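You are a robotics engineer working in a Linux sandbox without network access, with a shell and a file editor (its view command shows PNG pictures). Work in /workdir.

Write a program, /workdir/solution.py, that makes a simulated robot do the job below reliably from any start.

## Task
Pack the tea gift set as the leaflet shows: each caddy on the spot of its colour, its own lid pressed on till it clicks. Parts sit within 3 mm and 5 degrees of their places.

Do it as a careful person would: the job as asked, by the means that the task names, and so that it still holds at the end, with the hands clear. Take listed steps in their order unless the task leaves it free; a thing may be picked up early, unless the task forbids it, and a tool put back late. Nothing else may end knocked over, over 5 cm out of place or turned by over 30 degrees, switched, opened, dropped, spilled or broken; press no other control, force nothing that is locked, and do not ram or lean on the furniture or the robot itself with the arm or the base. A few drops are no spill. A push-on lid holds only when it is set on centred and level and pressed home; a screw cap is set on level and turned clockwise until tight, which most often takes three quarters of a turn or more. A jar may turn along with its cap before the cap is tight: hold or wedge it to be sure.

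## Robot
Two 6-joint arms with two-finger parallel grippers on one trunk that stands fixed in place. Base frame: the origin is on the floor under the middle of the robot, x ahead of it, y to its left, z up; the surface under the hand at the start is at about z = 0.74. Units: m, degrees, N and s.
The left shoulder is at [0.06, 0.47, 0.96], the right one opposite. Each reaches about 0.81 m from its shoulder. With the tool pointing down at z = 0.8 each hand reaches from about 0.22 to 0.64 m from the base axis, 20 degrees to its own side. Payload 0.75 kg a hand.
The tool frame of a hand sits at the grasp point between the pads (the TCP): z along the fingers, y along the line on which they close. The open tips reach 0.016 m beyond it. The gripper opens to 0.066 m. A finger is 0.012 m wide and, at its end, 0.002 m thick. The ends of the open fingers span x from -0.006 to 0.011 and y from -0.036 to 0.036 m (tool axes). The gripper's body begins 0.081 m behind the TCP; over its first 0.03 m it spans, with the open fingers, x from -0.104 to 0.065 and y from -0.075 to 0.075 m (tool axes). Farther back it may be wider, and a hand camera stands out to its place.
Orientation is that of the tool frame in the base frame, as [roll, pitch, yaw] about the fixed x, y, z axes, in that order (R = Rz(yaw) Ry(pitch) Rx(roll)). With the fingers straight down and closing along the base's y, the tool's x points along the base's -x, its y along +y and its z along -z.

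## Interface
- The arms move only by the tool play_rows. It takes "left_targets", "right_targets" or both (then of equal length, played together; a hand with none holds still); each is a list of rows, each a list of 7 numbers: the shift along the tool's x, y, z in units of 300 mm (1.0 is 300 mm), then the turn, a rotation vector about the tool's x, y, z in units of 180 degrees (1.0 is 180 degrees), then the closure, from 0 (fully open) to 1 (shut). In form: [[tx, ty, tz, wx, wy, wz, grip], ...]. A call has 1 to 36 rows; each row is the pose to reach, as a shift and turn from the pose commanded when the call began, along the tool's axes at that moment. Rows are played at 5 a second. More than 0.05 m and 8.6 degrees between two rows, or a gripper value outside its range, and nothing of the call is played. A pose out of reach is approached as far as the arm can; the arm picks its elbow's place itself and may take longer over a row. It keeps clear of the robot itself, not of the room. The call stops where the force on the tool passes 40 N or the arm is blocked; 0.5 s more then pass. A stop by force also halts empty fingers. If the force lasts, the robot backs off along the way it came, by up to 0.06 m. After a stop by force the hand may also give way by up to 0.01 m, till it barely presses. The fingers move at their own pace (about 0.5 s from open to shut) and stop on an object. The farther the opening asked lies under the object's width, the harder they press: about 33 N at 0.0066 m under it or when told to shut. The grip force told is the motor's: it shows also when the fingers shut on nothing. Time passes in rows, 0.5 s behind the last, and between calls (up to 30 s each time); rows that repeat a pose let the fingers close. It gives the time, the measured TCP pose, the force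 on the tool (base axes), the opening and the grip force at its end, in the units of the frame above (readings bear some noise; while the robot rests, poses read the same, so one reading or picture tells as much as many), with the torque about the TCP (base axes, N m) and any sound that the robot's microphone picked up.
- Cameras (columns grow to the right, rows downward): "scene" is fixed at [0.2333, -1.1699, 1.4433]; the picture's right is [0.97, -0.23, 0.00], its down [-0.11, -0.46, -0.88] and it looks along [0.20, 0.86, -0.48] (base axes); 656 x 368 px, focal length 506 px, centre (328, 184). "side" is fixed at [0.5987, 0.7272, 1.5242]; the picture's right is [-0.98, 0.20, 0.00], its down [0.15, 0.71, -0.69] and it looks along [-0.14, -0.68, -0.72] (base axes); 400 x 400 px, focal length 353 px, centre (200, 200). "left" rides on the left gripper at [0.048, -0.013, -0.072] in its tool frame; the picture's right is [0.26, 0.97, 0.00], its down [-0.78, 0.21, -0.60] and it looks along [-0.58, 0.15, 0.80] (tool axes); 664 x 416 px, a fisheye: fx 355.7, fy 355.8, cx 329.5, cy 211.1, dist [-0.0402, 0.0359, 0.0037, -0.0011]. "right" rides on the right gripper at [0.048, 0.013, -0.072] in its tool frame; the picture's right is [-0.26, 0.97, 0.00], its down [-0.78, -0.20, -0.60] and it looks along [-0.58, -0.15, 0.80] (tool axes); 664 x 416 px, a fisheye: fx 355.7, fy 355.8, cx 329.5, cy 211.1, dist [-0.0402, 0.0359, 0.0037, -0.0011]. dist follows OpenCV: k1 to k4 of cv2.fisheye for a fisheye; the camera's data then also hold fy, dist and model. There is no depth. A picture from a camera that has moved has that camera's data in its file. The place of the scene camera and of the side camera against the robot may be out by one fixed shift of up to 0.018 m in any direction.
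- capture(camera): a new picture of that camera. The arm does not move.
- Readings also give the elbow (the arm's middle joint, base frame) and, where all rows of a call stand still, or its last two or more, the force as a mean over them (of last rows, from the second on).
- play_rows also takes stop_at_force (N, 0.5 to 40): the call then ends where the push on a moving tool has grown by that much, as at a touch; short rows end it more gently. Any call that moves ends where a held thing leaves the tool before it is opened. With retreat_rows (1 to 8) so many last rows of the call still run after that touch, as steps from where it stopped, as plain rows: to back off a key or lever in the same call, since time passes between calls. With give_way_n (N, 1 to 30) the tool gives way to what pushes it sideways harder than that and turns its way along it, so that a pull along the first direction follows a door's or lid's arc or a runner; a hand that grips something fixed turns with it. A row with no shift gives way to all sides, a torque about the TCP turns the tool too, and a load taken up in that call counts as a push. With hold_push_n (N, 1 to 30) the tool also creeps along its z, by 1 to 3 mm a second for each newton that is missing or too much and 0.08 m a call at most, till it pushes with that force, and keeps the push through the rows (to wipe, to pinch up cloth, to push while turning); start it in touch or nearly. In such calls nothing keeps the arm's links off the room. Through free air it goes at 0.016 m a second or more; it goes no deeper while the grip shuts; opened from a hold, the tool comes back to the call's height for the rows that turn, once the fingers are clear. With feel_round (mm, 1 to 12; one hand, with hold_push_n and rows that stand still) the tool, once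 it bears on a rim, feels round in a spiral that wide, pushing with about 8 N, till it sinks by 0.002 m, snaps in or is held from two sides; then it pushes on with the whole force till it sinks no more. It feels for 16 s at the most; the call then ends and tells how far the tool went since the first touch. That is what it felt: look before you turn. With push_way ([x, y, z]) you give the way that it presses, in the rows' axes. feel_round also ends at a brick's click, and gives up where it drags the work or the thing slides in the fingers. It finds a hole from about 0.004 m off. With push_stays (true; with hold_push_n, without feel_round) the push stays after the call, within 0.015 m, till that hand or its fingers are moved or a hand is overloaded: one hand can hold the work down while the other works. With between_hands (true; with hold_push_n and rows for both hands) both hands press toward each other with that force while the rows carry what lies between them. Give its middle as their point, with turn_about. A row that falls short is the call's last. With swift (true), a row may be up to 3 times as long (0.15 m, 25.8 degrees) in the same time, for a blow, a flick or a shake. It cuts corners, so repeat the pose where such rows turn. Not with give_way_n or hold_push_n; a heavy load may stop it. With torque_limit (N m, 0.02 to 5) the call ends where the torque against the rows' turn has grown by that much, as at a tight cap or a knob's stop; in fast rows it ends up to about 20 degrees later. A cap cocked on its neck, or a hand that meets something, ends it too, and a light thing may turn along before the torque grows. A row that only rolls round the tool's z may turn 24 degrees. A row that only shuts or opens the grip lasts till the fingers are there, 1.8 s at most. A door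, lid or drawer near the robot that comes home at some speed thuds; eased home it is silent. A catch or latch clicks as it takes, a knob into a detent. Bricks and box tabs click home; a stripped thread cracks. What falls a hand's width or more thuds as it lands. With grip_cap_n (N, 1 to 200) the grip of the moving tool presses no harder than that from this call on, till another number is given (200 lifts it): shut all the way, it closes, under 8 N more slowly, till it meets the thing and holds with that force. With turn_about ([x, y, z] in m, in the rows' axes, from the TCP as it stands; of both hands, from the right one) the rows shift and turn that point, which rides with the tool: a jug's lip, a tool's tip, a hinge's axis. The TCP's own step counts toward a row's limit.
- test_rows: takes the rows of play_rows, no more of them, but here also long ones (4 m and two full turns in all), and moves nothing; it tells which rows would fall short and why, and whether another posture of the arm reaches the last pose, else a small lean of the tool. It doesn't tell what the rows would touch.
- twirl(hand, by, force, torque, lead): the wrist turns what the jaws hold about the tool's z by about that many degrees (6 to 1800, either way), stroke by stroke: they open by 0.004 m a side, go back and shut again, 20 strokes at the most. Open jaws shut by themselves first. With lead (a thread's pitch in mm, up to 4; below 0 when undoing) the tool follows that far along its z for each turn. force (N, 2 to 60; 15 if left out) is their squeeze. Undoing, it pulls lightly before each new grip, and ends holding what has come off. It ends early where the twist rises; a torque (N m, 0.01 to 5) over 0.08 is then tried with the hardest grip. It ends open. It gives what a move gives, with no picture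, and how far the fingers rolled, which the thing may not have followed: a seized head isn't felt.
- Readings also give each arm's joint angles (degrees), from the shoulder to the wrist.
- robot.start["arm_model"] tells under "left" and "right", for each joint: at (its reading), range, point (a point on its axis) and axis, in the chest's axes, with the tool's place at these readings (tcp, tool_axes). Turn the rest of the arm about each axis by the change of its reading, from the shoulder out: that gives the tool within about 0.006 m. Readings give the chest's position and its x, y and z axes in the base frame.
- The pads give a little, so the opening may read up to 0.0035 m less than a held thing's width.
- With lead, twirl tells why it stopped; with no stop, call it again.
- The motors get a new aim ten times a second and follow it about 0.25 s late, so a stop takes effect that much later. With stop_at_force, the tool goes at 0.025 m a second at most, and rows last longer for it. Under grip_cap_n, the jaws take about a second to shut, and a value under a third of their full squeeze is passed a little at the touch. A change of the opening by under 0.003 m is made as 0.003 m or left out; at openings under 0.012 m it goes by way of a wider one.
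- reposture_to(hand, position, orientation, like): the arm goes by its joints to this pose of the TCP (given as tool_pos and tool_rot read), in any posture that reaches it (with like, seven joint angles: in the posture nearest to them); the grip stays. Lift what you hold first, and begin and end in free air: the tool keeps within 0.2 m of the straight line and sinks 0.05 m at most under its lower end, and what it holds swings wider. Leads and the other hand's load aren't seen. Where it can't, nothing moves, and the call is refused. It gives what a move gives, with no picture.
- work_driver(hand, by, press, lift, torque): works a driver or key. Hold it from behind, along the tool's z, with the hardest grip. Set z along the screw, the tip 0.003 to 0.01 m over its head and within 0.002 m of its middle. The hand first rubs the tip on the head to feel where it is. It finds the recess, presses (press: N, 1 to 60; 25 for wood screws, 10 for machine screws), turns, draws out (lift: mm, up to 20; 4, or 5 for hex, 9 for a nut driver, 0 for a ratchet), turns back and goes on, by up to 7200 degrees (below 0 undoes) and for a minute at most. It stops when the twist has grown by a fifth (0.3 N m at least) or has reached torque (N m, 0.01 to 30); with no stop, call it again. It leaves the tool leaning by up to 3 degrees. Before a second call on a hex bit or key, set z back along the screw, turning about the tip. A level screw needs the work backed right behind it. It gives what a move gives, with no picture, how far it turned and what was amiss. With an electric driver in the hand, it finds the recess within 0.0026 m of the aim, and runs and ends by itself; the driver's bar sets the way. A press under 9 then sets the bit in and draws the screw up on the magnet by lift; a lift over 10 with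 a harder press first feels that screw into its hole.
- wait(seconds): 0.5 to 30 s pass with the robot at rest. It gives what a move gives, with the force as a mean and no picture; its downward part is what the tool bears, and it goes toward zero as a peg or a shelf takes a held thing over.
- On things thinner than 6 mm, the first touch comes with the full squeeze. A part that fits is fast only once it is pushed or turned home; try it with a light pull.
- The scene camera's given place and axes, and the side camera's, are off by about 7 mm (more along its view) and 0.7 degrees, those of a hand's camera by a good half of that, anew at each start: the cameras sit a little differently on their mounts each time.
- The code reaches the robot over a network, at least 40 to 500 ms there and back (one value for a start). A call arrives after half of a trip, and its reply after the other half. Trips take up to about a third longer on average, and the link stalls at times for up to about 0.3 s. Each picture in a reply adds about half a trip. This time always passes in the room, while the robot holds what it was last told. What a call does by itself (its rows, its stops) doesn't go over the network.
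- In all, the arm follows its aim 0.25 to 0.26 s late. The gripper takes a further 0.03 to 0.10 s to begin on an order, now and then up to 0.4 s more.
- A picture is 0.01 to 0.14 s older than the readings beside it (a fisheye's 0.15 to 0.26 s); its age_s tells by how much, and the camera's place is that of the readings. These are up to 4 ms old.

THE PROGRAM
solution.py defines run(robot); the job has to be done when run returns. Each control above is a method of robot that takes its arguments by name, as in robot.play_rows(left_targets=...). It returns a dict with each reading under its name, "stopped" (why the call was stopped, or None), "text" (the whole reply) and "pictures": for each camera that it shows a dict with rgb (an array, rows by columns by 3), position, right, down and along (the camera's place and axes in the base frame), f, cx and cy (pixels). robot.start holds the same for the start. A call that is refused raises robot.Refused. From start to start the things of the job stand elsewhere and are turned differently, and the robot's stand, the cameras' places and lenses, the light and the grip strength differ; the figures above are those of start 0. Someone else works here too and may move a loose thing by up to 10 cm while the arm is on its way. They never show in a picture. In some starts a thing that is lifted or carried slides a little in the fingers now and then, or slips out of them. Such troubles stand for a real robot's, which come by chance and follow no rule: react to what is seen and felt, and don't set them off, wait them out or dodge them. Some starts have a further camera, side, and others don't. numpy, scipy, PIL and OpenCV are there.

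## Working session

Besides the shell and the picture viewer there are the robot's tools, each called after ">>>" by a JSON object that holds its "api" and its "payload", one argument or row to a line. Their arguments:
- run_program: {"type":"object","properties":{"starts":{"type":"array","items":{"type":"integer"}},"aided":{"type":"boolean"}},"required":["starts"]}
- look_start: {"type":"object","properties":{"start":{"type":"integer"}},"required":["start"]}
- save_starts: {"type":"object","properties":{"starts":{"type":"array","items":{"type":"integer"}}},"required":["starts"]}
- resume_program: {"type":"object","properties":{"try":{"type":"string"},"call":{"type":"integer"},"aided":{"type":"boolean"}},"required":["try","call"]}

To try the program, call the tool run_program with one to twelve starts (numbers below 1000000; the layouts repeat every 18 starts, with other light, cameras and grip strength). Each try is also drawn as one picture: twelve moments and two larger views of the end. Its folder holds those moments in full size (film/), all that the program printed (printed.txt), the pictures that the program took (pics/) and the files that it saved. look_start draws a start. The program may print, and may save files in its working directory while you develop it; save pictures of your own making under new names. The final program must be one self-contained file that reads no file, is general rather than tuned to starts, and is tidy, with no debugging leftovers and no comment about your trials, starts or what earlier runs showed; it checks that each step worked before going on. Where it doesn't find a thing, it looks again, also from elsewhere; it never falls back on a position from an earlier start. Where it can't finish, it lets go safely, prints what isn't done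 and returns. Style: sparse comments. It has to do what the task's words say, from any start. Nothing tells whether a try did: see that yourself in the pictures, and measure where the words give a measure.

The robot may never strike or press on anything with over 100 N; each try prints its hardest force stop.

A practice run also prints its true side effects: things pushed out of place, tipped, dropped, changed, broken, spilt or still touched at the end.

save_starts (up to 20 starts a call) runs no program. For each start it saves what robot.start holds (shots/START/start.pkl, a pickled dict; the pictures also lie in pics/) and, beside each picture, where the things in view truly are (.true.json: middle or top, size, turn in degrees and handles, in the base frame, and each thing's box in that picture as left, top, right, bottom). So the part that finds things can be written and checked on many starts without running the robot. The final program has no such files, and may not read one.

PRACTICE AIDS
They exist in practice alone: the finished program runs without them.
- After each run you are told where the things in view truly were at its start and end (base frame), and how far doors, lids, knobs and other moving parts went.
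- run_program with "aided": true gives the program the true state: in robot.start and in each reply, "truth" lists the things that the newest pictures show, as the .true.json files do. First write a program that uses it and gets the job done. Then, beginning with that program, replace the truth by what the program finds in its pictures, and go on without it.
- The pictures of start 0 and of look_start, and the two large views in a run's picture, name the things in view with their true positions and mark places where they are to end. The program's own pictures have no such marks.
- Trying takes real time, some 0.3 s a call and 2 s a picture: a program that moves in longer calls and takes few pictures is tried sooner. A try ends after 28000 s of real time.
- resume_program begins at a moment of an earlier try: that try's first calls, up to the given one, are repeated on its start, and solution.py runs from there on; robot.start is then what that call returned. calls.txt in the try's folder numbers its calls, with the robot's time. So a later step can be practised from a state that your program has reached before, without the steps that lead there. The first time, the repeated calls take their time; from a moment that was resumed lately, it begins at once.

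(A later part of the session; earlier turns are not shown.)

```bash
cd /workdir && cat src/i_skills.py src/j_job.py
```

```text
# ---------------------------------------------------------------- looking round

class Trouble(Exception):
    """A step that didn't work out and may be tried again."""


def must(condition, otherwise):
    if not condition:
        raise Trouble(otherwise)


WANTED = {COVER: 1, LONG: 1, SHORT: 3, **dict.fromkeys([*CADDIES.values(), *LIDS.values()], 1), CUP: 4}


def coverage(view, points, bodies=(), steep=0.8):
    """How well the view shows points past the fingers and other bodies, from 0 to 1."""
    distance, rays = np.linalg.norm(points - view.eye, axis=1), unit(points - view.eye)
    clear = view.inside(view.project(points), 25) & (view.cast(rays, bodies)[0] > distance)
    return clear * np.minimum(0.33 / distance, 1) ** 2 * np.clip(-rays[:, 2] / steep, 0, 1) ** 2


class Scout(World):
    """Moves the hands through free air and finds the things with their cameras."""

    def __init__(self, robot):
        super().__init__(robot)
        self.unseen = [Thing(UNSEEN, pose())]
        self.parked, self.wanted = set(), dict(WANTED)
        self.first_views = {arm: self.view(arm, robot.start["pictures"][arm.side]) for arm in self.arms}

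    def obstacles(self, arm):
        other = self.other(arm)
        return Obstacles(self.standing() + self.unseen + other.body() + [other.held] * bool(other.held))

    def travel(self, arm, T):
        self.park(self.other(arm))
        self.go(arm, T)

    def go(self, arm, T):
        if not arm.synced:
            arm.sync()
        path = way_to(arm, T, self.obstacles(arm))
        must(path, f"the {arm.side} hand has no free way")
        self.parked.discard(arm)
        must(arm.follow(path, hold=3), f"the {arm.side} arm was stopped on its way")

    def park(self, arm):
        if arm not in self.parked:
            self.go(arm, pose(arm.shoulder + [0.25, 0, 0.05], tool(0, 0)))
            self.parked.add(arm)

    def reach(self, arm, T):
        """Goes to a viewpoint, if there is a way."""
        if T is None or not way_to(arm, T, Obstacles(self.standing() + self.unseen)):
            return False
        arm.grip = arm.grip if arm.held else 0.0
        self.travel(arm, T)
        return True

    def vantage(self, eye, thing):
        """Brings a hand's camera to where it sees the thing well, a flat one from the side; tells whether it could."""
        other = self.other(eye)
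        if not other.held:
            self.park(other)
        obstacles, skin = self.obstacles(eye), hand_skin(OPEN)[0]
        points = apply(thing.world, RANDOM.permutation(thing.shape.skin(0.03))[:60])
        screens = other.body() + [near for near in self.standing(thing) if norm(near.centre - thing.centre) < 0.12]

        def worth(T):
            view = self.first_views[eye].moved(T)
            toward = unit(thing.centre - view.eye)
            facing = -toward[2] if thing.kind.round or thing.kind is TRAY else abs(toward @ thing.world[:3, 1])
            seen = coverage(view, points + 3 * MM * UP, screens, 0.3).mean() * 0.27 / norm(thing.centre - view.eye)
            return seen * (0.3 + facing) - 0.1 * awkwardness(eye.joints(T))

        low, high = (0.22 if other.held else 0.17, -60, -10, -20), (0.36, 60, 45, 20)
        hands = [viewpoint(eye, thing.centre, *RANDOM.uniform(low, high), 0.1) for _ in range(90)]
        hands = [T for T in hands if T is not None and obstacles.slack(T, skin, np.full(len(skin), 0.025)) > 0
                 and eye.sign * (T[1, 3] - other.hand.T[1, 3]) > 0.1]
        for T in sorted(hands, key=worth, reverse=True)[:5]:
            if worth(T) > 0.05 and way_to(eye, T, obstacles):
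                eye.grip = 0.0
                self.go(eye, T)
                return True
        return False

    def visit(self, arm, place, *how):
        return self.reach(arm, viewpoint(arm, np.array([*place[:2], MAT_Z]), *how))

    def find_tray(self, arm):
        for place in ((0.55, -0.03), (0.55, -0.2), (0.55, 0.15), (0.42, -0.03)):
            if not self.visit(arm, place, 0.36, 10 * arm.sign):
                continue
            view = self.view(arm)
            view.weigh()
            found = sightings(self, TRAY, [view], 1, (0.35, -0.4), (0.8, 0.35))
            if not found:
                continue
            flat = pose([*found[0][:2, 3], MAT_Z], rot_z(heading(found[0][:, 0])))
            if self.tray is None:
                self.tray = self.add(TRAY, flat, spread(40, 40, 0.01, 0.001, 0.001, 5))
                self.mat = self.add(MAT, flat @ pose([-0.055, 0, 0]), spread(4, 4, 0.01, 0.001, 0.001, 0.5), self.tray)
                self.surroundings += [Thing(kind, pose(), self.mat) for kind in (TABLE, LEAFLET)]
            elif self.tray.lost:
                self.replace_tray(flat)
            self.anchor(view, self.tray, found[0])
            self.learn(view)
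            if self.tray.matched > 0.6 * self.tray.expected:
                return view
        raise Trouble("the tray is not to be seen")

    def replace_tray(self, T):
        """The tray has been found elsewhere; what is packed in it has gone along."""
        move = aligned(TRAY, T, self.tray.T) @ inv(self.tray.T)
        for thing in self.things:
            if thing is self.tray or thing.packed:
                thing.T, thing.lost = move @ thing.T, False
        self.jolt(5)

    def calibrate(self, arm):
        """Learns the arm's errors from views of the tray in very different postures."""
        self.fit_camera(self.first_views[arm])
        views = [self.find_tray(arm)]
        for aside, distance, turn, lean, roll in ((0, 0.27, -35, -5, 0), (0, 0.24, 35, 10, 0),
                                                  (0.03, 0.2, 0, 30, 20), (0.05, 0.17, -10, 0, -20)):
            if self.visit(arm, self.tray.centre + [0, arm.sign * aside, 0], distance, arm.sign * turn, lean, roll):
                views.append(self.look(arm))
        return views

    def sweep(self, arm, places, views=(), distance=0.31):
        """Takes further views till each place has been seen well about twice."""
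        points = np.column_stack([places, np.full(len(places), MAT_Z + 0.02)])
        seen = sum((coverage(view, points) for view in views), np.zeros(len(points)))
        hands = [viewpoint(arm, target, distance, *RANDOM.uniform((-45, -25, -25), (45, 15, 25)))
                 for target in RANDOM.choice(points, 150)]
        hands = [T for T in hands if T is not None and awkwardness(arm.joints(T)) < 2]
        gains = np.array([coverage(self.first_views[arm].moved(T), points) for T in hands]).reshape(-1, len(points))
        chosen, taken_now = [], []
        while len(gains) and len(chosen) < 9:
            worth = (np.sqrt(np.minimum(seen + gains, 1.8)) - np.sqrt(np.minimum(seen, 1.8))).sum(1)
            best = worth.argmax()
            if worth[best] < min(4, 0.05 * len(points)):
                break
            chosen.append(hands[best])
            seen += gains[best]
            gains[[norm(T[:3, 3] - hands[best][:3, 3]) < 0.07 for T in hands]] = 0
        while chosen:
            T = chosen.pop(np.argmin([np.abs(arm.joints(T, -0.01) - arm.q).max() for T in chosen]))
            if self.reach(arm, T):
                taken_now.append(self.look(arm))
        return taken_now

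    def area(self, arm):
        """The arm's half of the mat and of the table round it."""
        ys = sorted([-0.02 * arm.sign, 0.54 * arm.sign])
        return apply(self.mat.T, np.pad(lattice((-0.2, ys[0]), (0.27, ys[1]), 0.03), ((0, 0), (0, 1))))[:, :2]

    def spot_colours(self, views):
        """The colours of the tray's spots, from its left end on."""
        spots = apply(self.tray.T, [[ROW * MM, (1.5 - k) * PITCH * MM, FLOOR * MM] for k in range(4)])
        off = np.zeros((4, 4))
        for view in views:
            pixels = view.project(spots)
            seen = view.inside(pixels) & (view.cast(view.rays(pixels), [self.tray])[1] == MATERIAL["spot"])
            misfits = misfit(tones(view.sample(pixels))[:, None], [MATERIAL[colour] for colour in COLOURS])
            off += seen[:, None] * np.minimum(misfits, 30)
        return [COLOURS[k] for k in min(itertools.permutations(range(4)), key=lambda order: off[range(4), order].sum())]

    def missing(self):
        counts = {kind: count - sum(thing.kind is kind and not thing.lost for thing in self.things)
                  for kind, count in self.wanted.items()}
        return {kind: count for kind, count in counts.items() if count > 0}

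    def discover(self, views, low=ROOM[0], high=ROOM[1], tumbled=True):
        """Searches the views for all that is missing within a rectangle."""
        low = np.maximum(low, [self.mat.T[0, 3] + TABLE.shape.low[0], ROOM[0, 1]])
        for view in views:
            view.frame.parent.T = view.arm.true(view.q)
            view.weigh([thing for thing in self.standing() if view.shows(thing)])
        for kind, count in self.missing().items():
            for T in sightings(self, kind, views, count, low, np.maximum(high, low + 0.1), tumbled):
                lost = [thing for thing in self.things if thing.kind is kind and thing.lost]
                thing = min(lost, key=lambda other: norm(other.T[:3, 3] - T[:3, 3]), default=None)
                if thing is None:
                    thing = self.add(kind, T, rest_spread(self, kind, T, 4))
                    if kind in HOLDERS:
                        thing.holder = self.add(HOLDERS[kind], T, rest_spread(self, kind, T, 4))
                thing.T, thing.strayed, thing.lost, thing.packed, thing.doubts = T, thing.lost, False, False, 0
                self.reset(thing, rest_spread(self, kind, T, 4))
                for view in views:
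                    view.mask(thing)

    def survey(self):
        views = []
        for arm in self.arms:
            views += self.calibrate(arm)
            views += self.sweep(arm, self.area(arm), views)
        self.discover(views, tumbled=False)
        for view in views:
            self.learn(view)
        self.colours = self.spot_colours(views)
        self.search()
        self.unseen = []

    def search(self):
        """Looks for whatever is missing: first round where it last was, then everywhere."""
        for thing in self.things:
            if thing.lost:
                last = thing.centre[:2]
                arm = min(self.arms, key=lambda arm: norm(arm.shoulder[:2] - last))
                near = lattice(last - 0.12, last + 0.121, 0.03)
                self.discover(self.sweep(arm, near[np.linalg.norm(near - last, axis=1) < 0.125], (), 0.26),
                              last - 0.17, last + 0.17)
        for arm in 2 * self.arms:
            if self.missing():
                self.discover(self.sweep(arm, self.area(arm)))


# ---------------------------------------------------------------- the job

class Place(Frame):
    """Where a thing of a kind belongs, and the thing that was packed there."""

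    def __init__(self, kind, parent, x, y, z, yaw=0):
        super().__init__(pose(np.multiply([x, y, z], MM), rot_z(yaw)), parent)
        self.kind, self.thing, self.failures = kind, None, 0

    @property
    def filled(self):
        return self.thing is not None and self.thing.packed is self

    @property
    def allowed(self):
        """How far off the thing may sit."""
        return min(2.0 + 0.2 * self.failures, 2.7) * MM


class Packer(Handler):
    def __init__(self, robot):
        super().__init__(robot)
        self.steps = []

    def read_tray(self):
        """Lays out the leaflet's steps, each a list of places."""
        rows = [(1.5 - k) * PITCH for k in range(4)]
        caddies = [Place(CADDIES[colour], self.tray, ROW, y, FLOOR) for colour, y in zip(self.colours, rows)]
        self.steps = [[Place(LONG, self.tray, 0, 0, FLOOR, 90)],
                      [Place(SHORT, self.tray, 0, y, FLOOR) for y in (-PITCH, 0, PITCH)],
                      caddies,
                      [Place(LIDS[place.kind.colour], place, 0, 0, 47.5) for place in caddies],
                      [Place(CUP, self.tray, -ROW, y, FLOOR) for y in rows[::-1]],
                      [Place(COVER, self.tray, 0, 0, FLOOR, 90)]]

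    def unfilled(self):
        return [place for step in self.steps for place in step if not place.filled]

    def sits(self, thing, place):
        """Whether the thing is in its place; where that is in doubt, it is looked at again."""
        eyes = sorted(self.arms, key=lambda arm: norm(arm.shoulder - thing.centre))
        for eye in (None, *eyes):
            if eye and self.vantage(eye, thing):
                self.loosen(thing, self.leeway(thing, 3))
                self.look(eye)
            _, up, turn = misplacement(thing, place)
            if thing.share > 0.45 and abs(up) < 3 * MM and turn < 4:
                self.level(thing, place.world[2, 3])
                if misplacement(thing, place)[0] < place.allowed:
                    return True
        thing.lost = thing.share < 0.3
        return False

    def audit(self):
        """Looks the packed things over; one that has left its place is loose again."""
        places = [place for step in self.steps for place in step if place.filled and place.thing in self.things]
        doubtful = set()
        for eye in self.arms:
            if places and self.vantage(eye, self.tray):
                self.jolt(0.5)
                self.follow_tray(self.look(eye))
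                doubtful |= {place for place in places if place.thing.expected > 25 and place.thing.share < 0.3}
        for place in places:
            if place in doubtful or misplacement(place.thing, place)[0] > place.allowed:
                place.thing.expected = place.thing.matched = 0
                place.thing.packed = self.sits(place.thing, place) and place

    def close(self, arm, spot):
        """The held lid has clicked onto the spot's caddy: from now on they are one thing."""
        lid, caddy = arm.held, spot.thing
        self.things.remove(lid)
        self.wanted.update({lid.kind: 0, caddy.kind: 0, CLOSED[lid.kind.colour]: 1})
        caddy.kind = spot.kind = CLOSED[lid.kind.colour]
        caddy.T = inv(arm.hand.T) @ pose([*lid.world[:2, 3], caddy.T[2, 3]])
        caddy.shape, caddy.parent, caddy.packed, arm.held = caddy.kind.shape, arm.hand, False, caddy

    def transfer(self, thing, hop, target):
        """Takes the thing to the hop's end, or home on the target if one is given; gives the arm that holds it."""
        self.pick(thing, hop)
        arm = self.hand_over(hop.arm, hop.onward) if hop.onward else hop.arm
        self.deliver(arm, target or Frame(hop.target), bool(target))
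        if not target:
            self.release(arm, Frame(hop.target))
        return arm

    def make_room(self, thing):
        """Moves a loose neighbour of the thing farther off; tells whether there was one."""
        for other in sorted(self.standing(thing), key=lambda other: norm(other.centre - thing.centre)):
            if other.kind.round and not other.packed and norm(other.centre - thing.centre) < 0.1 + thing.shape.radius:
                places = sorted(free_places(self, other)[0], key=lambda place: norm(place - other.centre))
                for place in [place for place in places if norm(place - thing.centre) > 0.12 + thing.shape.radius][:12:4]:
                    hop = Routes(self, other, pose(place), 0, SPARE / 2).best()
                    if hop:
                        return self.transfer(other, hop, None)
        return False

    def fetch(self, place):
        """Brings a thing home on the place, by way of others where the grip has to change; gives the arm."""
        kind = place.kind
        target = Frame(pose(place.T[:3, 3]), place.parent.thing) if kind.family == "lid" else place
        for _ in range(6):
            if any(thing.lost for thing in self.things) or kind in self.missing():
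                self.search()
            loose = [thing for thing in self.things if thing.kind is kind and not (thing.packed or thing.lost)]
            must(loose, f"the {kind.name} is not to be seen")
            loose.sort(key=lambda thing: norm(thing.T[:3, 3] - target.world[:3, 3]))
            for thing, spare in itertools.product(loose, (SPARE, 6 * MM)):
                hop = Routes(self, thing, target.world, 0.2 * place.failures, spare).best()
                if hop:
                    arm = self.transfer(thing, hop, target if hop.final else None)
                    if hop.final:
                        return arm
                    break
            else:
                loose[0].lost = not self.make_room(loose[0])
                must(not loose[0].lost, f"there is no way to pack the {kind.name}")
        raise Trouble(f"the {kind.name} doesn't get to its place")

    def pack(self, place):
        arm, kind = self.fetch(place), place.kind
        place.thing = arm.held
        if kind.family == "lid":
            place.thing.packed, place = place, place.parent
            self.close(arm, place)
        self.release(arm, place, 1.2 * MM if kind.round else np.inf)
        place.thing.packed = self.sits(place.thing, place) and place
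        must(place.filled, f"the {place.kind.name} doesn't sit in its place")

    def work(self):
        self.survey()
        self.read_tray()
        sure = True
        while self.unfilled():
            step = next(step for step in self.steps if not all(place.filled for place in step))
            # The place farthest from both shoulders is hardest to reach past its neighbours, so it comes first.
            place = min((place for place in step if not place.filled),
                        key=lambda place: (place.failures // 3, abs(place.world[1, 3])))
            try:
                self.tidy()
                if not sure:
                    self.audit()
                    sure = True
                    continue
                self.pack(place)
                sure = [place.kind for place in self.unfilled()] != [COVER]
            except Trouble:
                place.failures, sure = place.failures + 1, False
                if place.failures > 7:
                    raise

    def finish(self):
        try:
            self.tidy()
            for arm in self.arms:
                self.park(arm)
        except Trouble as trouble:
            print("The hands may not be clear:", trouble)


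def run(robot):
    packer = Packer(robot)
    try:
        packer.work()
    except Trouble as trouble:
        print(f"Stopped, as {trouble}. Not packed:", ", ".join(p.kind.name for p in packer.unfilled()) or "anything")
    packer.finish()
```

```bash
cd /workdir && cat src/k_hands.py; cat mkall.sh
```

```text
# ---------------------------------------------------------------- picking and placing

def misplacement(thing, target):
    """How far a thing is from a place: across, in height at its highest end, and in degrees."""
    T = thing.world
    home = aligned(thing.kind, target.world, T)
    off = apply(T, thing.shape.middle) - apply(home, thing.shape.middle)
    size = thing.shape.high[:2]
    return norm(off[:2]), off[2] + np.abs(T[2, :2]) @ size * (not thing.kind.round), norm(gap(T, home)[3:]) / DEG


def pinched(kind, T):
    """A pose in the hand's frame after the closing fingers have centred the thing."""
    if kind in HOLDERS:
        across, middle = T[:3, np.abs(T[1, :3]).argmax()], kind.shape.middle
        turn = swing(across, [0, np.sign(across[1]), 0])
        return pose(PAD + turn @ (apply(T, middle) - PAD) * [1, 0, 1], turn @ T[:3, :3]) @ pose(-middle)
    origin, axis = (T[:3, 3], T[:3, 2]) if kind.round else (apply(T, [0, 0, 0.1003]), T[:3, 0])
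    grip, turn = origin + axis * (axis @ (PAD - origin)), swing(axis, axis * [1, 0, 1])
    return pose(grip * [1, 0, 1] + turn @ (T[:3, 3] - grip), turn @ T[:3, :3])


def slide_spread(thing, amount=1.0):
    """How a held thing may have slid and swung about the pads."""
    carry, stiff = carrying(thing.T[:3, 3] - PAD), 0.4 if thing.kind in HOLDERS else 1.5
    return amount ** 2 * carry @ spread(2, 0.3, 2, stiff, 4, stiff) @ carry.T


class Handler(Scout):
    """Picks things up and sets them down, watching them all the while."""

    def watch(self, arm, thing):
        """Looks at a loose thing; whatever has gone from its place is marked as lost."""
        self.loosen(thing, rest_spread(self, thing.kind, thing.T, 1.5 if thing.kind.round else 0.4) / 2)
        view = self.look(arm)
        if thing.share < 0.6:
            self.loosen(thing, rest_spread(self, thing.kind, thing.T, 8) + thing.kind.round * spread(0, 0, 3, 7, 7, 0))
            self.learn(view)
        if thing.strayed and thing.share > 0.4 and (thing.kind in HOLDERS or thing.kind.family == "lid"):
            self.tell_top(view, thing)
        for other in self.things:
            near = other.kind in self.wanted and not other.packed and norm(other.centre - view.eye) < 0.25
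            other.lost |= near and other.expected > 60 and other.share < 0.15
        thing.lost = thing.share < 0.4
        must(not any(other.lost for other in self.things if other.expected or other is thing), "something has moved")

    def tell_top(self, view, thing):
        """Only its notches show which way up a fallen divider is, and only the shade in its hollow a lid."""
        scene, turned = self.scene(view), Thing(thing.kind, upturned(thing.kind, thing.T))
        if thing.kind.round:
            facing = unit(view.eye - thing.centre) @ thing.T[:3, 2]
            disc = DIRECTIONS * [0.02, 0.02, 0] + (facing > 0) * thing.kind.height * UP
            thing.doubts += facing * hollowness(view, apply(thing.T, disc), scene)
        else:
            edges = Edges(view, turned, [turned, *(other for other in scene if other is not thing)], 3)
            thing.doubts += edges.matched() - Edges(view, thing, scene, 3).matched()
        if thing.doubts > 0:
            thing.T, thing.doubts = turned.T, -thing.doubts
            self.reset(thing, rest_spread(self, thing.kind, thing.T, 2))
            self.learn(view)

    def pick(self, thing, hop):
        arm, hold, top_way = hop.arm, inv(thing.T) @ hop.hand, thing.T[:3, 2]
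        if thing.kind in HOLDERS and self.vantage(arm, thing):
            self.watch(arm, thing)
        top = apply(thing.T, thing.shape.skin(0.05))[:, 2].max()
        depth = max(0.012, (top - apply(hop.hand, TIP)[:, 2].min() + 5 * MM) / -hop.hand[2, 2])
        far = backed(hop.hand, min(depth + 0.03, 0.075))
        far[2, 3] += max(0.0, MAT_Z + 0.07 - apply(far, TIP)[:, 2].min())
        arm.grip = closure(OPEN if thing.kind.round else hop.opening + 0.015)
        self.travel(arm, reachable(arm, far))
        self.confirm(thing, hop, hold, top_way)
        arm.grip, arm.low = closure(hop.opening), True
        must(arm.move(reachable(arm, backed(thing.T @ hold, min(depth, 0.05)))), "the approach was stopped")
        self.confirm(thing, hop, hold, top_way)
        must(arm.settle(thing.T @ hold, 1.3 * MM, 1.5 * MM), "the approach was stopped")
        must(norm(arm.miss(thing.T @ hold)) < 4 * MM, "the fingers met something")
        if hop.grip.by_edges:
            must(arm.press(backed(thing.T @ hold, -5 * MM), 2, PAD), "the approach was stopped")
        rise, thing.origin = rise_for(thing.kind, over_tray(self.tray, thing.centre[:2])), thing.T
        self.grasp(arm, thing, hop.grip.width)
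        must(arm.move(reachable(arm, shifted(arm.hand.T, rise * UP)), 0.012), "the lift was stopped")
        arm.low = False
        self.check_hold(arm)

    def confirm(self, thing, hop, hold, top_way):
        """Looks at the thing again and makes sure that the planned grip still suits it."""
        self.watch(hop.arm, thing)
        hand = thing.T @ hold
        room = Obstacles(self.standing(thing)).slack(hand, *hand_skin(hop.opening))
        must(hop.arm.joints(hand) is not None and room > -1 * MM and thing.T[:3, 2] @ top_way > 0,
             f"the {thing.kind.name} needs another grip")

    def grasp(self, arm, thing, width):
        arm.jaws(width - 0.008)
        must(abs(arm.width - width) < min(6 * MM, 0.8 * width), f"the fingers missed the {thing.kind.name}")
        thing.T, thing.parent, thing.packed = pinched(thing.kind, inv(arm.hand.T) @ thing.world), arm.hand, False
        arm.held, arm.span = thing, arm.width
        self.reset(thing, slide_spread(thing, 0.4))

    def hand_over(self, giver, grips):
        """Passes the held thing to the other hand, which takes it in one of the grips."""
        thing, taker, obstacles = giver.held, self.other(giver), Obstacles(self.standing())
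        ways = itertools.islice(meetings(self, giver, thing, inv(thing.T), giver.width, grips), 8)
        T, grip, hold = next((way for way in ways if way_to(giver, way[0] @ inv(thing.T), obstacles)), [None] * 3)
        must(grip, f"the {thing.kind.name} can't be handed over")
        self.travel(giver, T @ inv(thing.T))
        self.loosen(thing, spread(2, 2, 2, 2, 2, 2))
        if self.vantage(taker, thing):
            self.check_hold(giver)
        taker.grip = closure(opening_for(grip.width))
        self.go(taker, backed(thing.world @ hold, 0.065))
        taker.low = True
        for back in (0.035, 0):
            self.check_hold(giver)
            must(taker.settle(backed(thing.world @ hold, back), 1.5 * MM, 1.5 * MM), "the approach was stopped")
        self.grasp(taker, thing, grip.width)
        giver.held, giver.low, taker.low = None, True, False
        giver.jaws(opening_for(giver.width))
        self.withdraw(giver)
        self.loosen(thing, slide_spread(thing))
        self.check_hold(taker)
        return taker

    def check_hold(self, arm):
        """Sees how the thing now sits in the fingers, also with the other hand's camera if that is at hand."""
        thing, helper = arm.held, self.other(arm)
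        must(arm.holds(), f"the {thing.kind.name} has slipped out")
        self.loosen(thing, slide_spread(thing, 0.15 if thing.kind.round else 0.3))
        for eye in [arm] * (thing.kind not in HOLDERS) + [helper] * (helper not in self.parked):
            view = self.look(eye)
            self.follow_tray(view)
            self.follow_slide(arm, view)
            must(thing.share > 0.25, f"the {thing.kind.name} isn't seen in the hand")

    def follow_tray(self, view):
        tray = self.tray
        if tray.expected > 60 and tray.share < 0.3 and norm(tray.centre - view.eye) < 0.3:
            self.jolt(6)
            self.learn(view)
            tray.lost = tray.share < 0.2
            must(not tray.lost, "the tray has moved")

    def follow_slide(self, arm, view):
        """A slide in the fingers is believed only if it fits the picture much better."""
        thing = arm.held
        starts = [thing.T]
        if thing.share < 0.6:
            view.weigh()
            slides = np.array([pose(PAD + [x, 0, z], rot_y(turn)) @ pose(-PAD) @ thing.T
                               for x, z in lattice((-0.02, -0.02), (0.021, 0.021), 0.004) for turn in range(-40, 41, 4)])
            starts.append(slides[agreement([view], thing.shape, arm.hand.T @ slides).argmax()])
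        for T in starts:
            slid = Thing(thing.kind, T, arm.hand)
            scene = [slid, *(other for other in self.scene(view) if other is not thing)]
            edges = fit([view], scene, {slid: 25}, [slid], slide_spread(slid, 2))[0][0]
            if edges.matched() > max(1.2 * thing.matched + 5, 0.55 * edges.expected):
                thing.T = slid.T
                self.reset(thing, slide_spread(thing, 0.5))
                self.learn(view)

    def over(self, arm, target, height):
        """The hand's pose that has its load at a height over the target."""
        thing = arm.held
        return shifted(aligned(thing.kind, target.world, thing.world), height * UP) @ inv(thing.T)

    def carry(self, arm, target, rise):
        """Brings the held thing over the target, in a stance from which it can be set down."""
        thing = arm.held
        for _ in range(3):
            obstacles = Obstacles(self.standing())
            hand = stance(arm, thing.kind, target.world, inv(thing.T), opening_for(arm.width), rise, obstacles, 1.5 * MM)[1]
            must(hand is not None, f"the {thing.kind.name} can't be set down in this grip")
            self.travel(arm, shifted(hand, rise * UP))
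            if not thing.kind.round and arm.holds():
                self.vantage(self.other(arm), thing)
            self.check_hold(arm)
            hand = self.over(arm, target, 0)
            if arm.joints(hand) is not None and obstacles.slack(hand, *hand_skin(opening_for(arm.width))) > -2 * MM:
                return
        raise Trouble(f"the {thing.kind.name} keeps sliding")

    def line_up(self, arm, target, height, within):
        for slack in (1.3, 1.3, 1.5, 2):
            must(arm.settle(self.over(arm, target, height), within, 1.5 * MM), "the descent was stopped")
            self.check_hold(arm)
            if arm.miss(self.over(arm, target, height))[0] < slack * within:
                return
        raise Trouble(f"the {arm.held.kind.name} can't be lined up")

    def lowered(self, arm, target, height):
        """Like over, but keeping the fine turn of the wrist."""
        marks = arm.marks().mean(0)
        return shifted(arm.hand.T, apply(self.over(arm, target, height), marks) - apply(arm.hand.T, marks))

    def set_down(self, arm, target, within):
        """Brings the held thing to a hair over the target: once it touches, the soft arm can't steer it."""
        must(arm.settle(self.over(arm, target, 2.1 * MM), within, 1.3 * MM), "the descent was stopped")

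    def slot_in(self, arm, target, above, entered):
        thing = arm.held
        self.line_up(arm, target, above, 0.9 * MM)
        must(arm.move(self.lowered(arm, target, entered), 0.004, free=False), "the descent was stopped")
        self.jolt(0.4)
        self.check_hold(arm)
        must(misplacement(thing, target)[1] < entered + 6 * MM, f"the {thing.kind.name} doesn't go in")
        for force in (3, 5, 9, 14):
            hand = self.over(arm, target, 0)
            if arm.joints(hand) is None:
                hand = self.lowered(arm, target, 0)
            if thing.kind in HOLDERS:
                # Rubbing at its far end, a divider would swing in the fingers and wedge.
                hand = shifted(hand, 1 * MM * unit((hand[:3, 3] - thing.centre) * [1, 1, 0]))
            must(arm.press(hand, force, thing.T[:3, 3]), "the descent was stopped")
            self.jolt(0.5)
            self.check_hold(arm)
            home = misplacement(thing, target)[1] < 3 * MM
            arm.rest()
            if home:
                return
        raise Trouble(f"the {thing.kind.name} jams")

    def press_on(self, arm, target):
        self.line_up(arm, target, 12.5 * MM, 0.8 * MM)
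        lid, home = arm.held, self.lowered(arm, target, 0)
        arm.sounds = ""
        for force in (12, 20, 27):
            if arm.clicked() or not arm.press(home, force, lid.T[:3, 3]):
                break
        self.jolt(0.4)
        must(arm.clicked(), f"the {lid.kind.name} doesn't click")
        arm.rest()

    def place(self, arm, target, final):
        kind = arm.held.kind
        self.carry(arm, target, rise_for(kind, final))
        arm.low = True
        if final and kind.family == "lid":
            self.press_on(arm, target)
        elif kind in HOLDERS and tilt_of(target.world) < 5:
            self.slot_in(arm, target, *((0.035, 0.022) if final else (0.016, 0.005)))
        elif final and kind is COVER:
            self.slot_in(arm, target, 0.037, 0.022)
        else:
            self.line_up(arm, target, 6 * MM, 2.5 * MM)
            self.set_down(arm, target, 0.7 * MM if final else 3 * MM)

    def deliver(self, arm, target, final):
        """Brings the held thing home on the target, trying again as long as it stays in the hand."""
        for _ in range(2):
            try:
                return self.place(arm, target, final)
            except Trouble:
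                self.recover(arm)
                if not arm.held:
                    raise
        self.place(arm, target, final)

    def set_aside(self, arm):
        """Stands the held thing where there is room, or failing that lays it down as it is."""
        thing, obstacles = arm.held, Obstacles(self.standing())
        targets, R = resting_places(self, thing, arm)[:40], thing.world[:3, :3]
        load = thing.shape.skin(0.015)
        foot = [*(R @ thing.shape.middle)[:2], (load @ R[2]).min()]
        laid = [pose(place - foot, R) for place in RANDOM.permutation(free_places(self, thing)[0])]
        laid = [T for T in laid if obstacles.slack(shifted(T, 8 * MM * UP), load, np.zeros(len(load))) > 7 * MM]
        for k, T in enumerate(targets + laid):
            if stance(arm, thing.kind, T, inv(thing.T), opening_for(arm.width), 0.03, obstacles)[1] is not None:
                self.deliver(arm, Frame(T), False)
                self.release(arm, Frame(T))
                thing.lost = k >= len(targets)
                return
        raise Trouble(f"the {thing.kind.name} can't be put down")

    def let_go(self, arm, target):
        thing, T = arm.held, arm.held.world
        arm.jaws(opening_for(arm.width + 2 * MM))
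        thing.parent, arm.held = None, None
        thing.T = aligned(thing.kind, target.world, T)
        thing.T[:2, 3] = T[:2, 3]
        self.reset(thing, self.leeway(thing, 1.5 if tilt_of(T) < 45 else 5))

    def release(self, arm, target, within=np.inf):
        """Lets go and draws back; a thing that has come to stand off the target is shifted first."""
        thing, width = arm.held, arm.width + 1 * MM
        self.let_go(arm, target)
        for _ in range(4 * (within < 1)):
            self.look(arm)
            if thing.share < 0.45 or misplacement(thing, target)[0] < within:
                break
            self.grasp(arm, thing, width)
            must(arm.settle(shifted(arm.hand.T, 3 * MM * UP), 3 * MM, 1.8 * MM), "the lift was stopped")
            self.set_down(arm, target, 0.6 * MM)
            self.let_go(arm, target)
            within += 0.2 * MM
        self.withdraw(arm)
        self.jolt(0.3)
        for eye in (arm, self.other(arm)):
            if eye not in self.parked:
                self.look(eye)

    def leeway(self, thing, across):
        """How far a thing may be from where it was let go; one that goes into slots may also have stuck."""
        if thing.kind.round:
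            return rest_spread(self, thing.kind, thing.T, across)
        return spread(across, across, *[1.3 * across] * 3, 1)

    def withdraw(self, arm):
        must(arm.move(reachable(arm, backed(arm.hand.T, 0.05)), 0.012), "the hand can't draw back")
        arm.low = False

    def recover(self, arm):
        """After a trouble: gives up a lost load, and gets the hand and what it holds into free air."""
        if arm.held and not arm.holds():
            thing, arm.held = arm.held, None
            thing.T, thing.parent, thing.lost = thing.world, None, True
        if not arm.synced:
            self.jolt(3)
        if arm.low and arm.held:
            lowest = apply(arm.held.world, arm.held.shape.skin(0.05))[:, 2].min()
            rise = max(0.02, MAT_Z + FLOOR * MM + rise_for(arm.held.kind, True) - lowest)
            arm.settle(reachable(arm, shifted(arm.hand.T, rise * UP)), 6 * MM, 5 * MM)
        elif arm.low:
            arm.jaws(min(OPEN, arm.width + 0.016))
            self.withdraw(arm)
        arm.low = False
        if self.tray and self.tray.lost:
            self.find_tray(min(self.arms, key=lambda eye: bool(eye.held)))

    def tidy(self):
        """Gets both hands empty and into free air."""
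        for arm in self.arms:
            self.recover(arm)
            if arm.held:
                self.set_aside(arm)
#!/bin/bash
cd /workdir; ./mk.sh a_geom p0_palette b_shape c_vision d_models e_arm f_world g_search h_plan i_skills k_hands j_job "$@"
```

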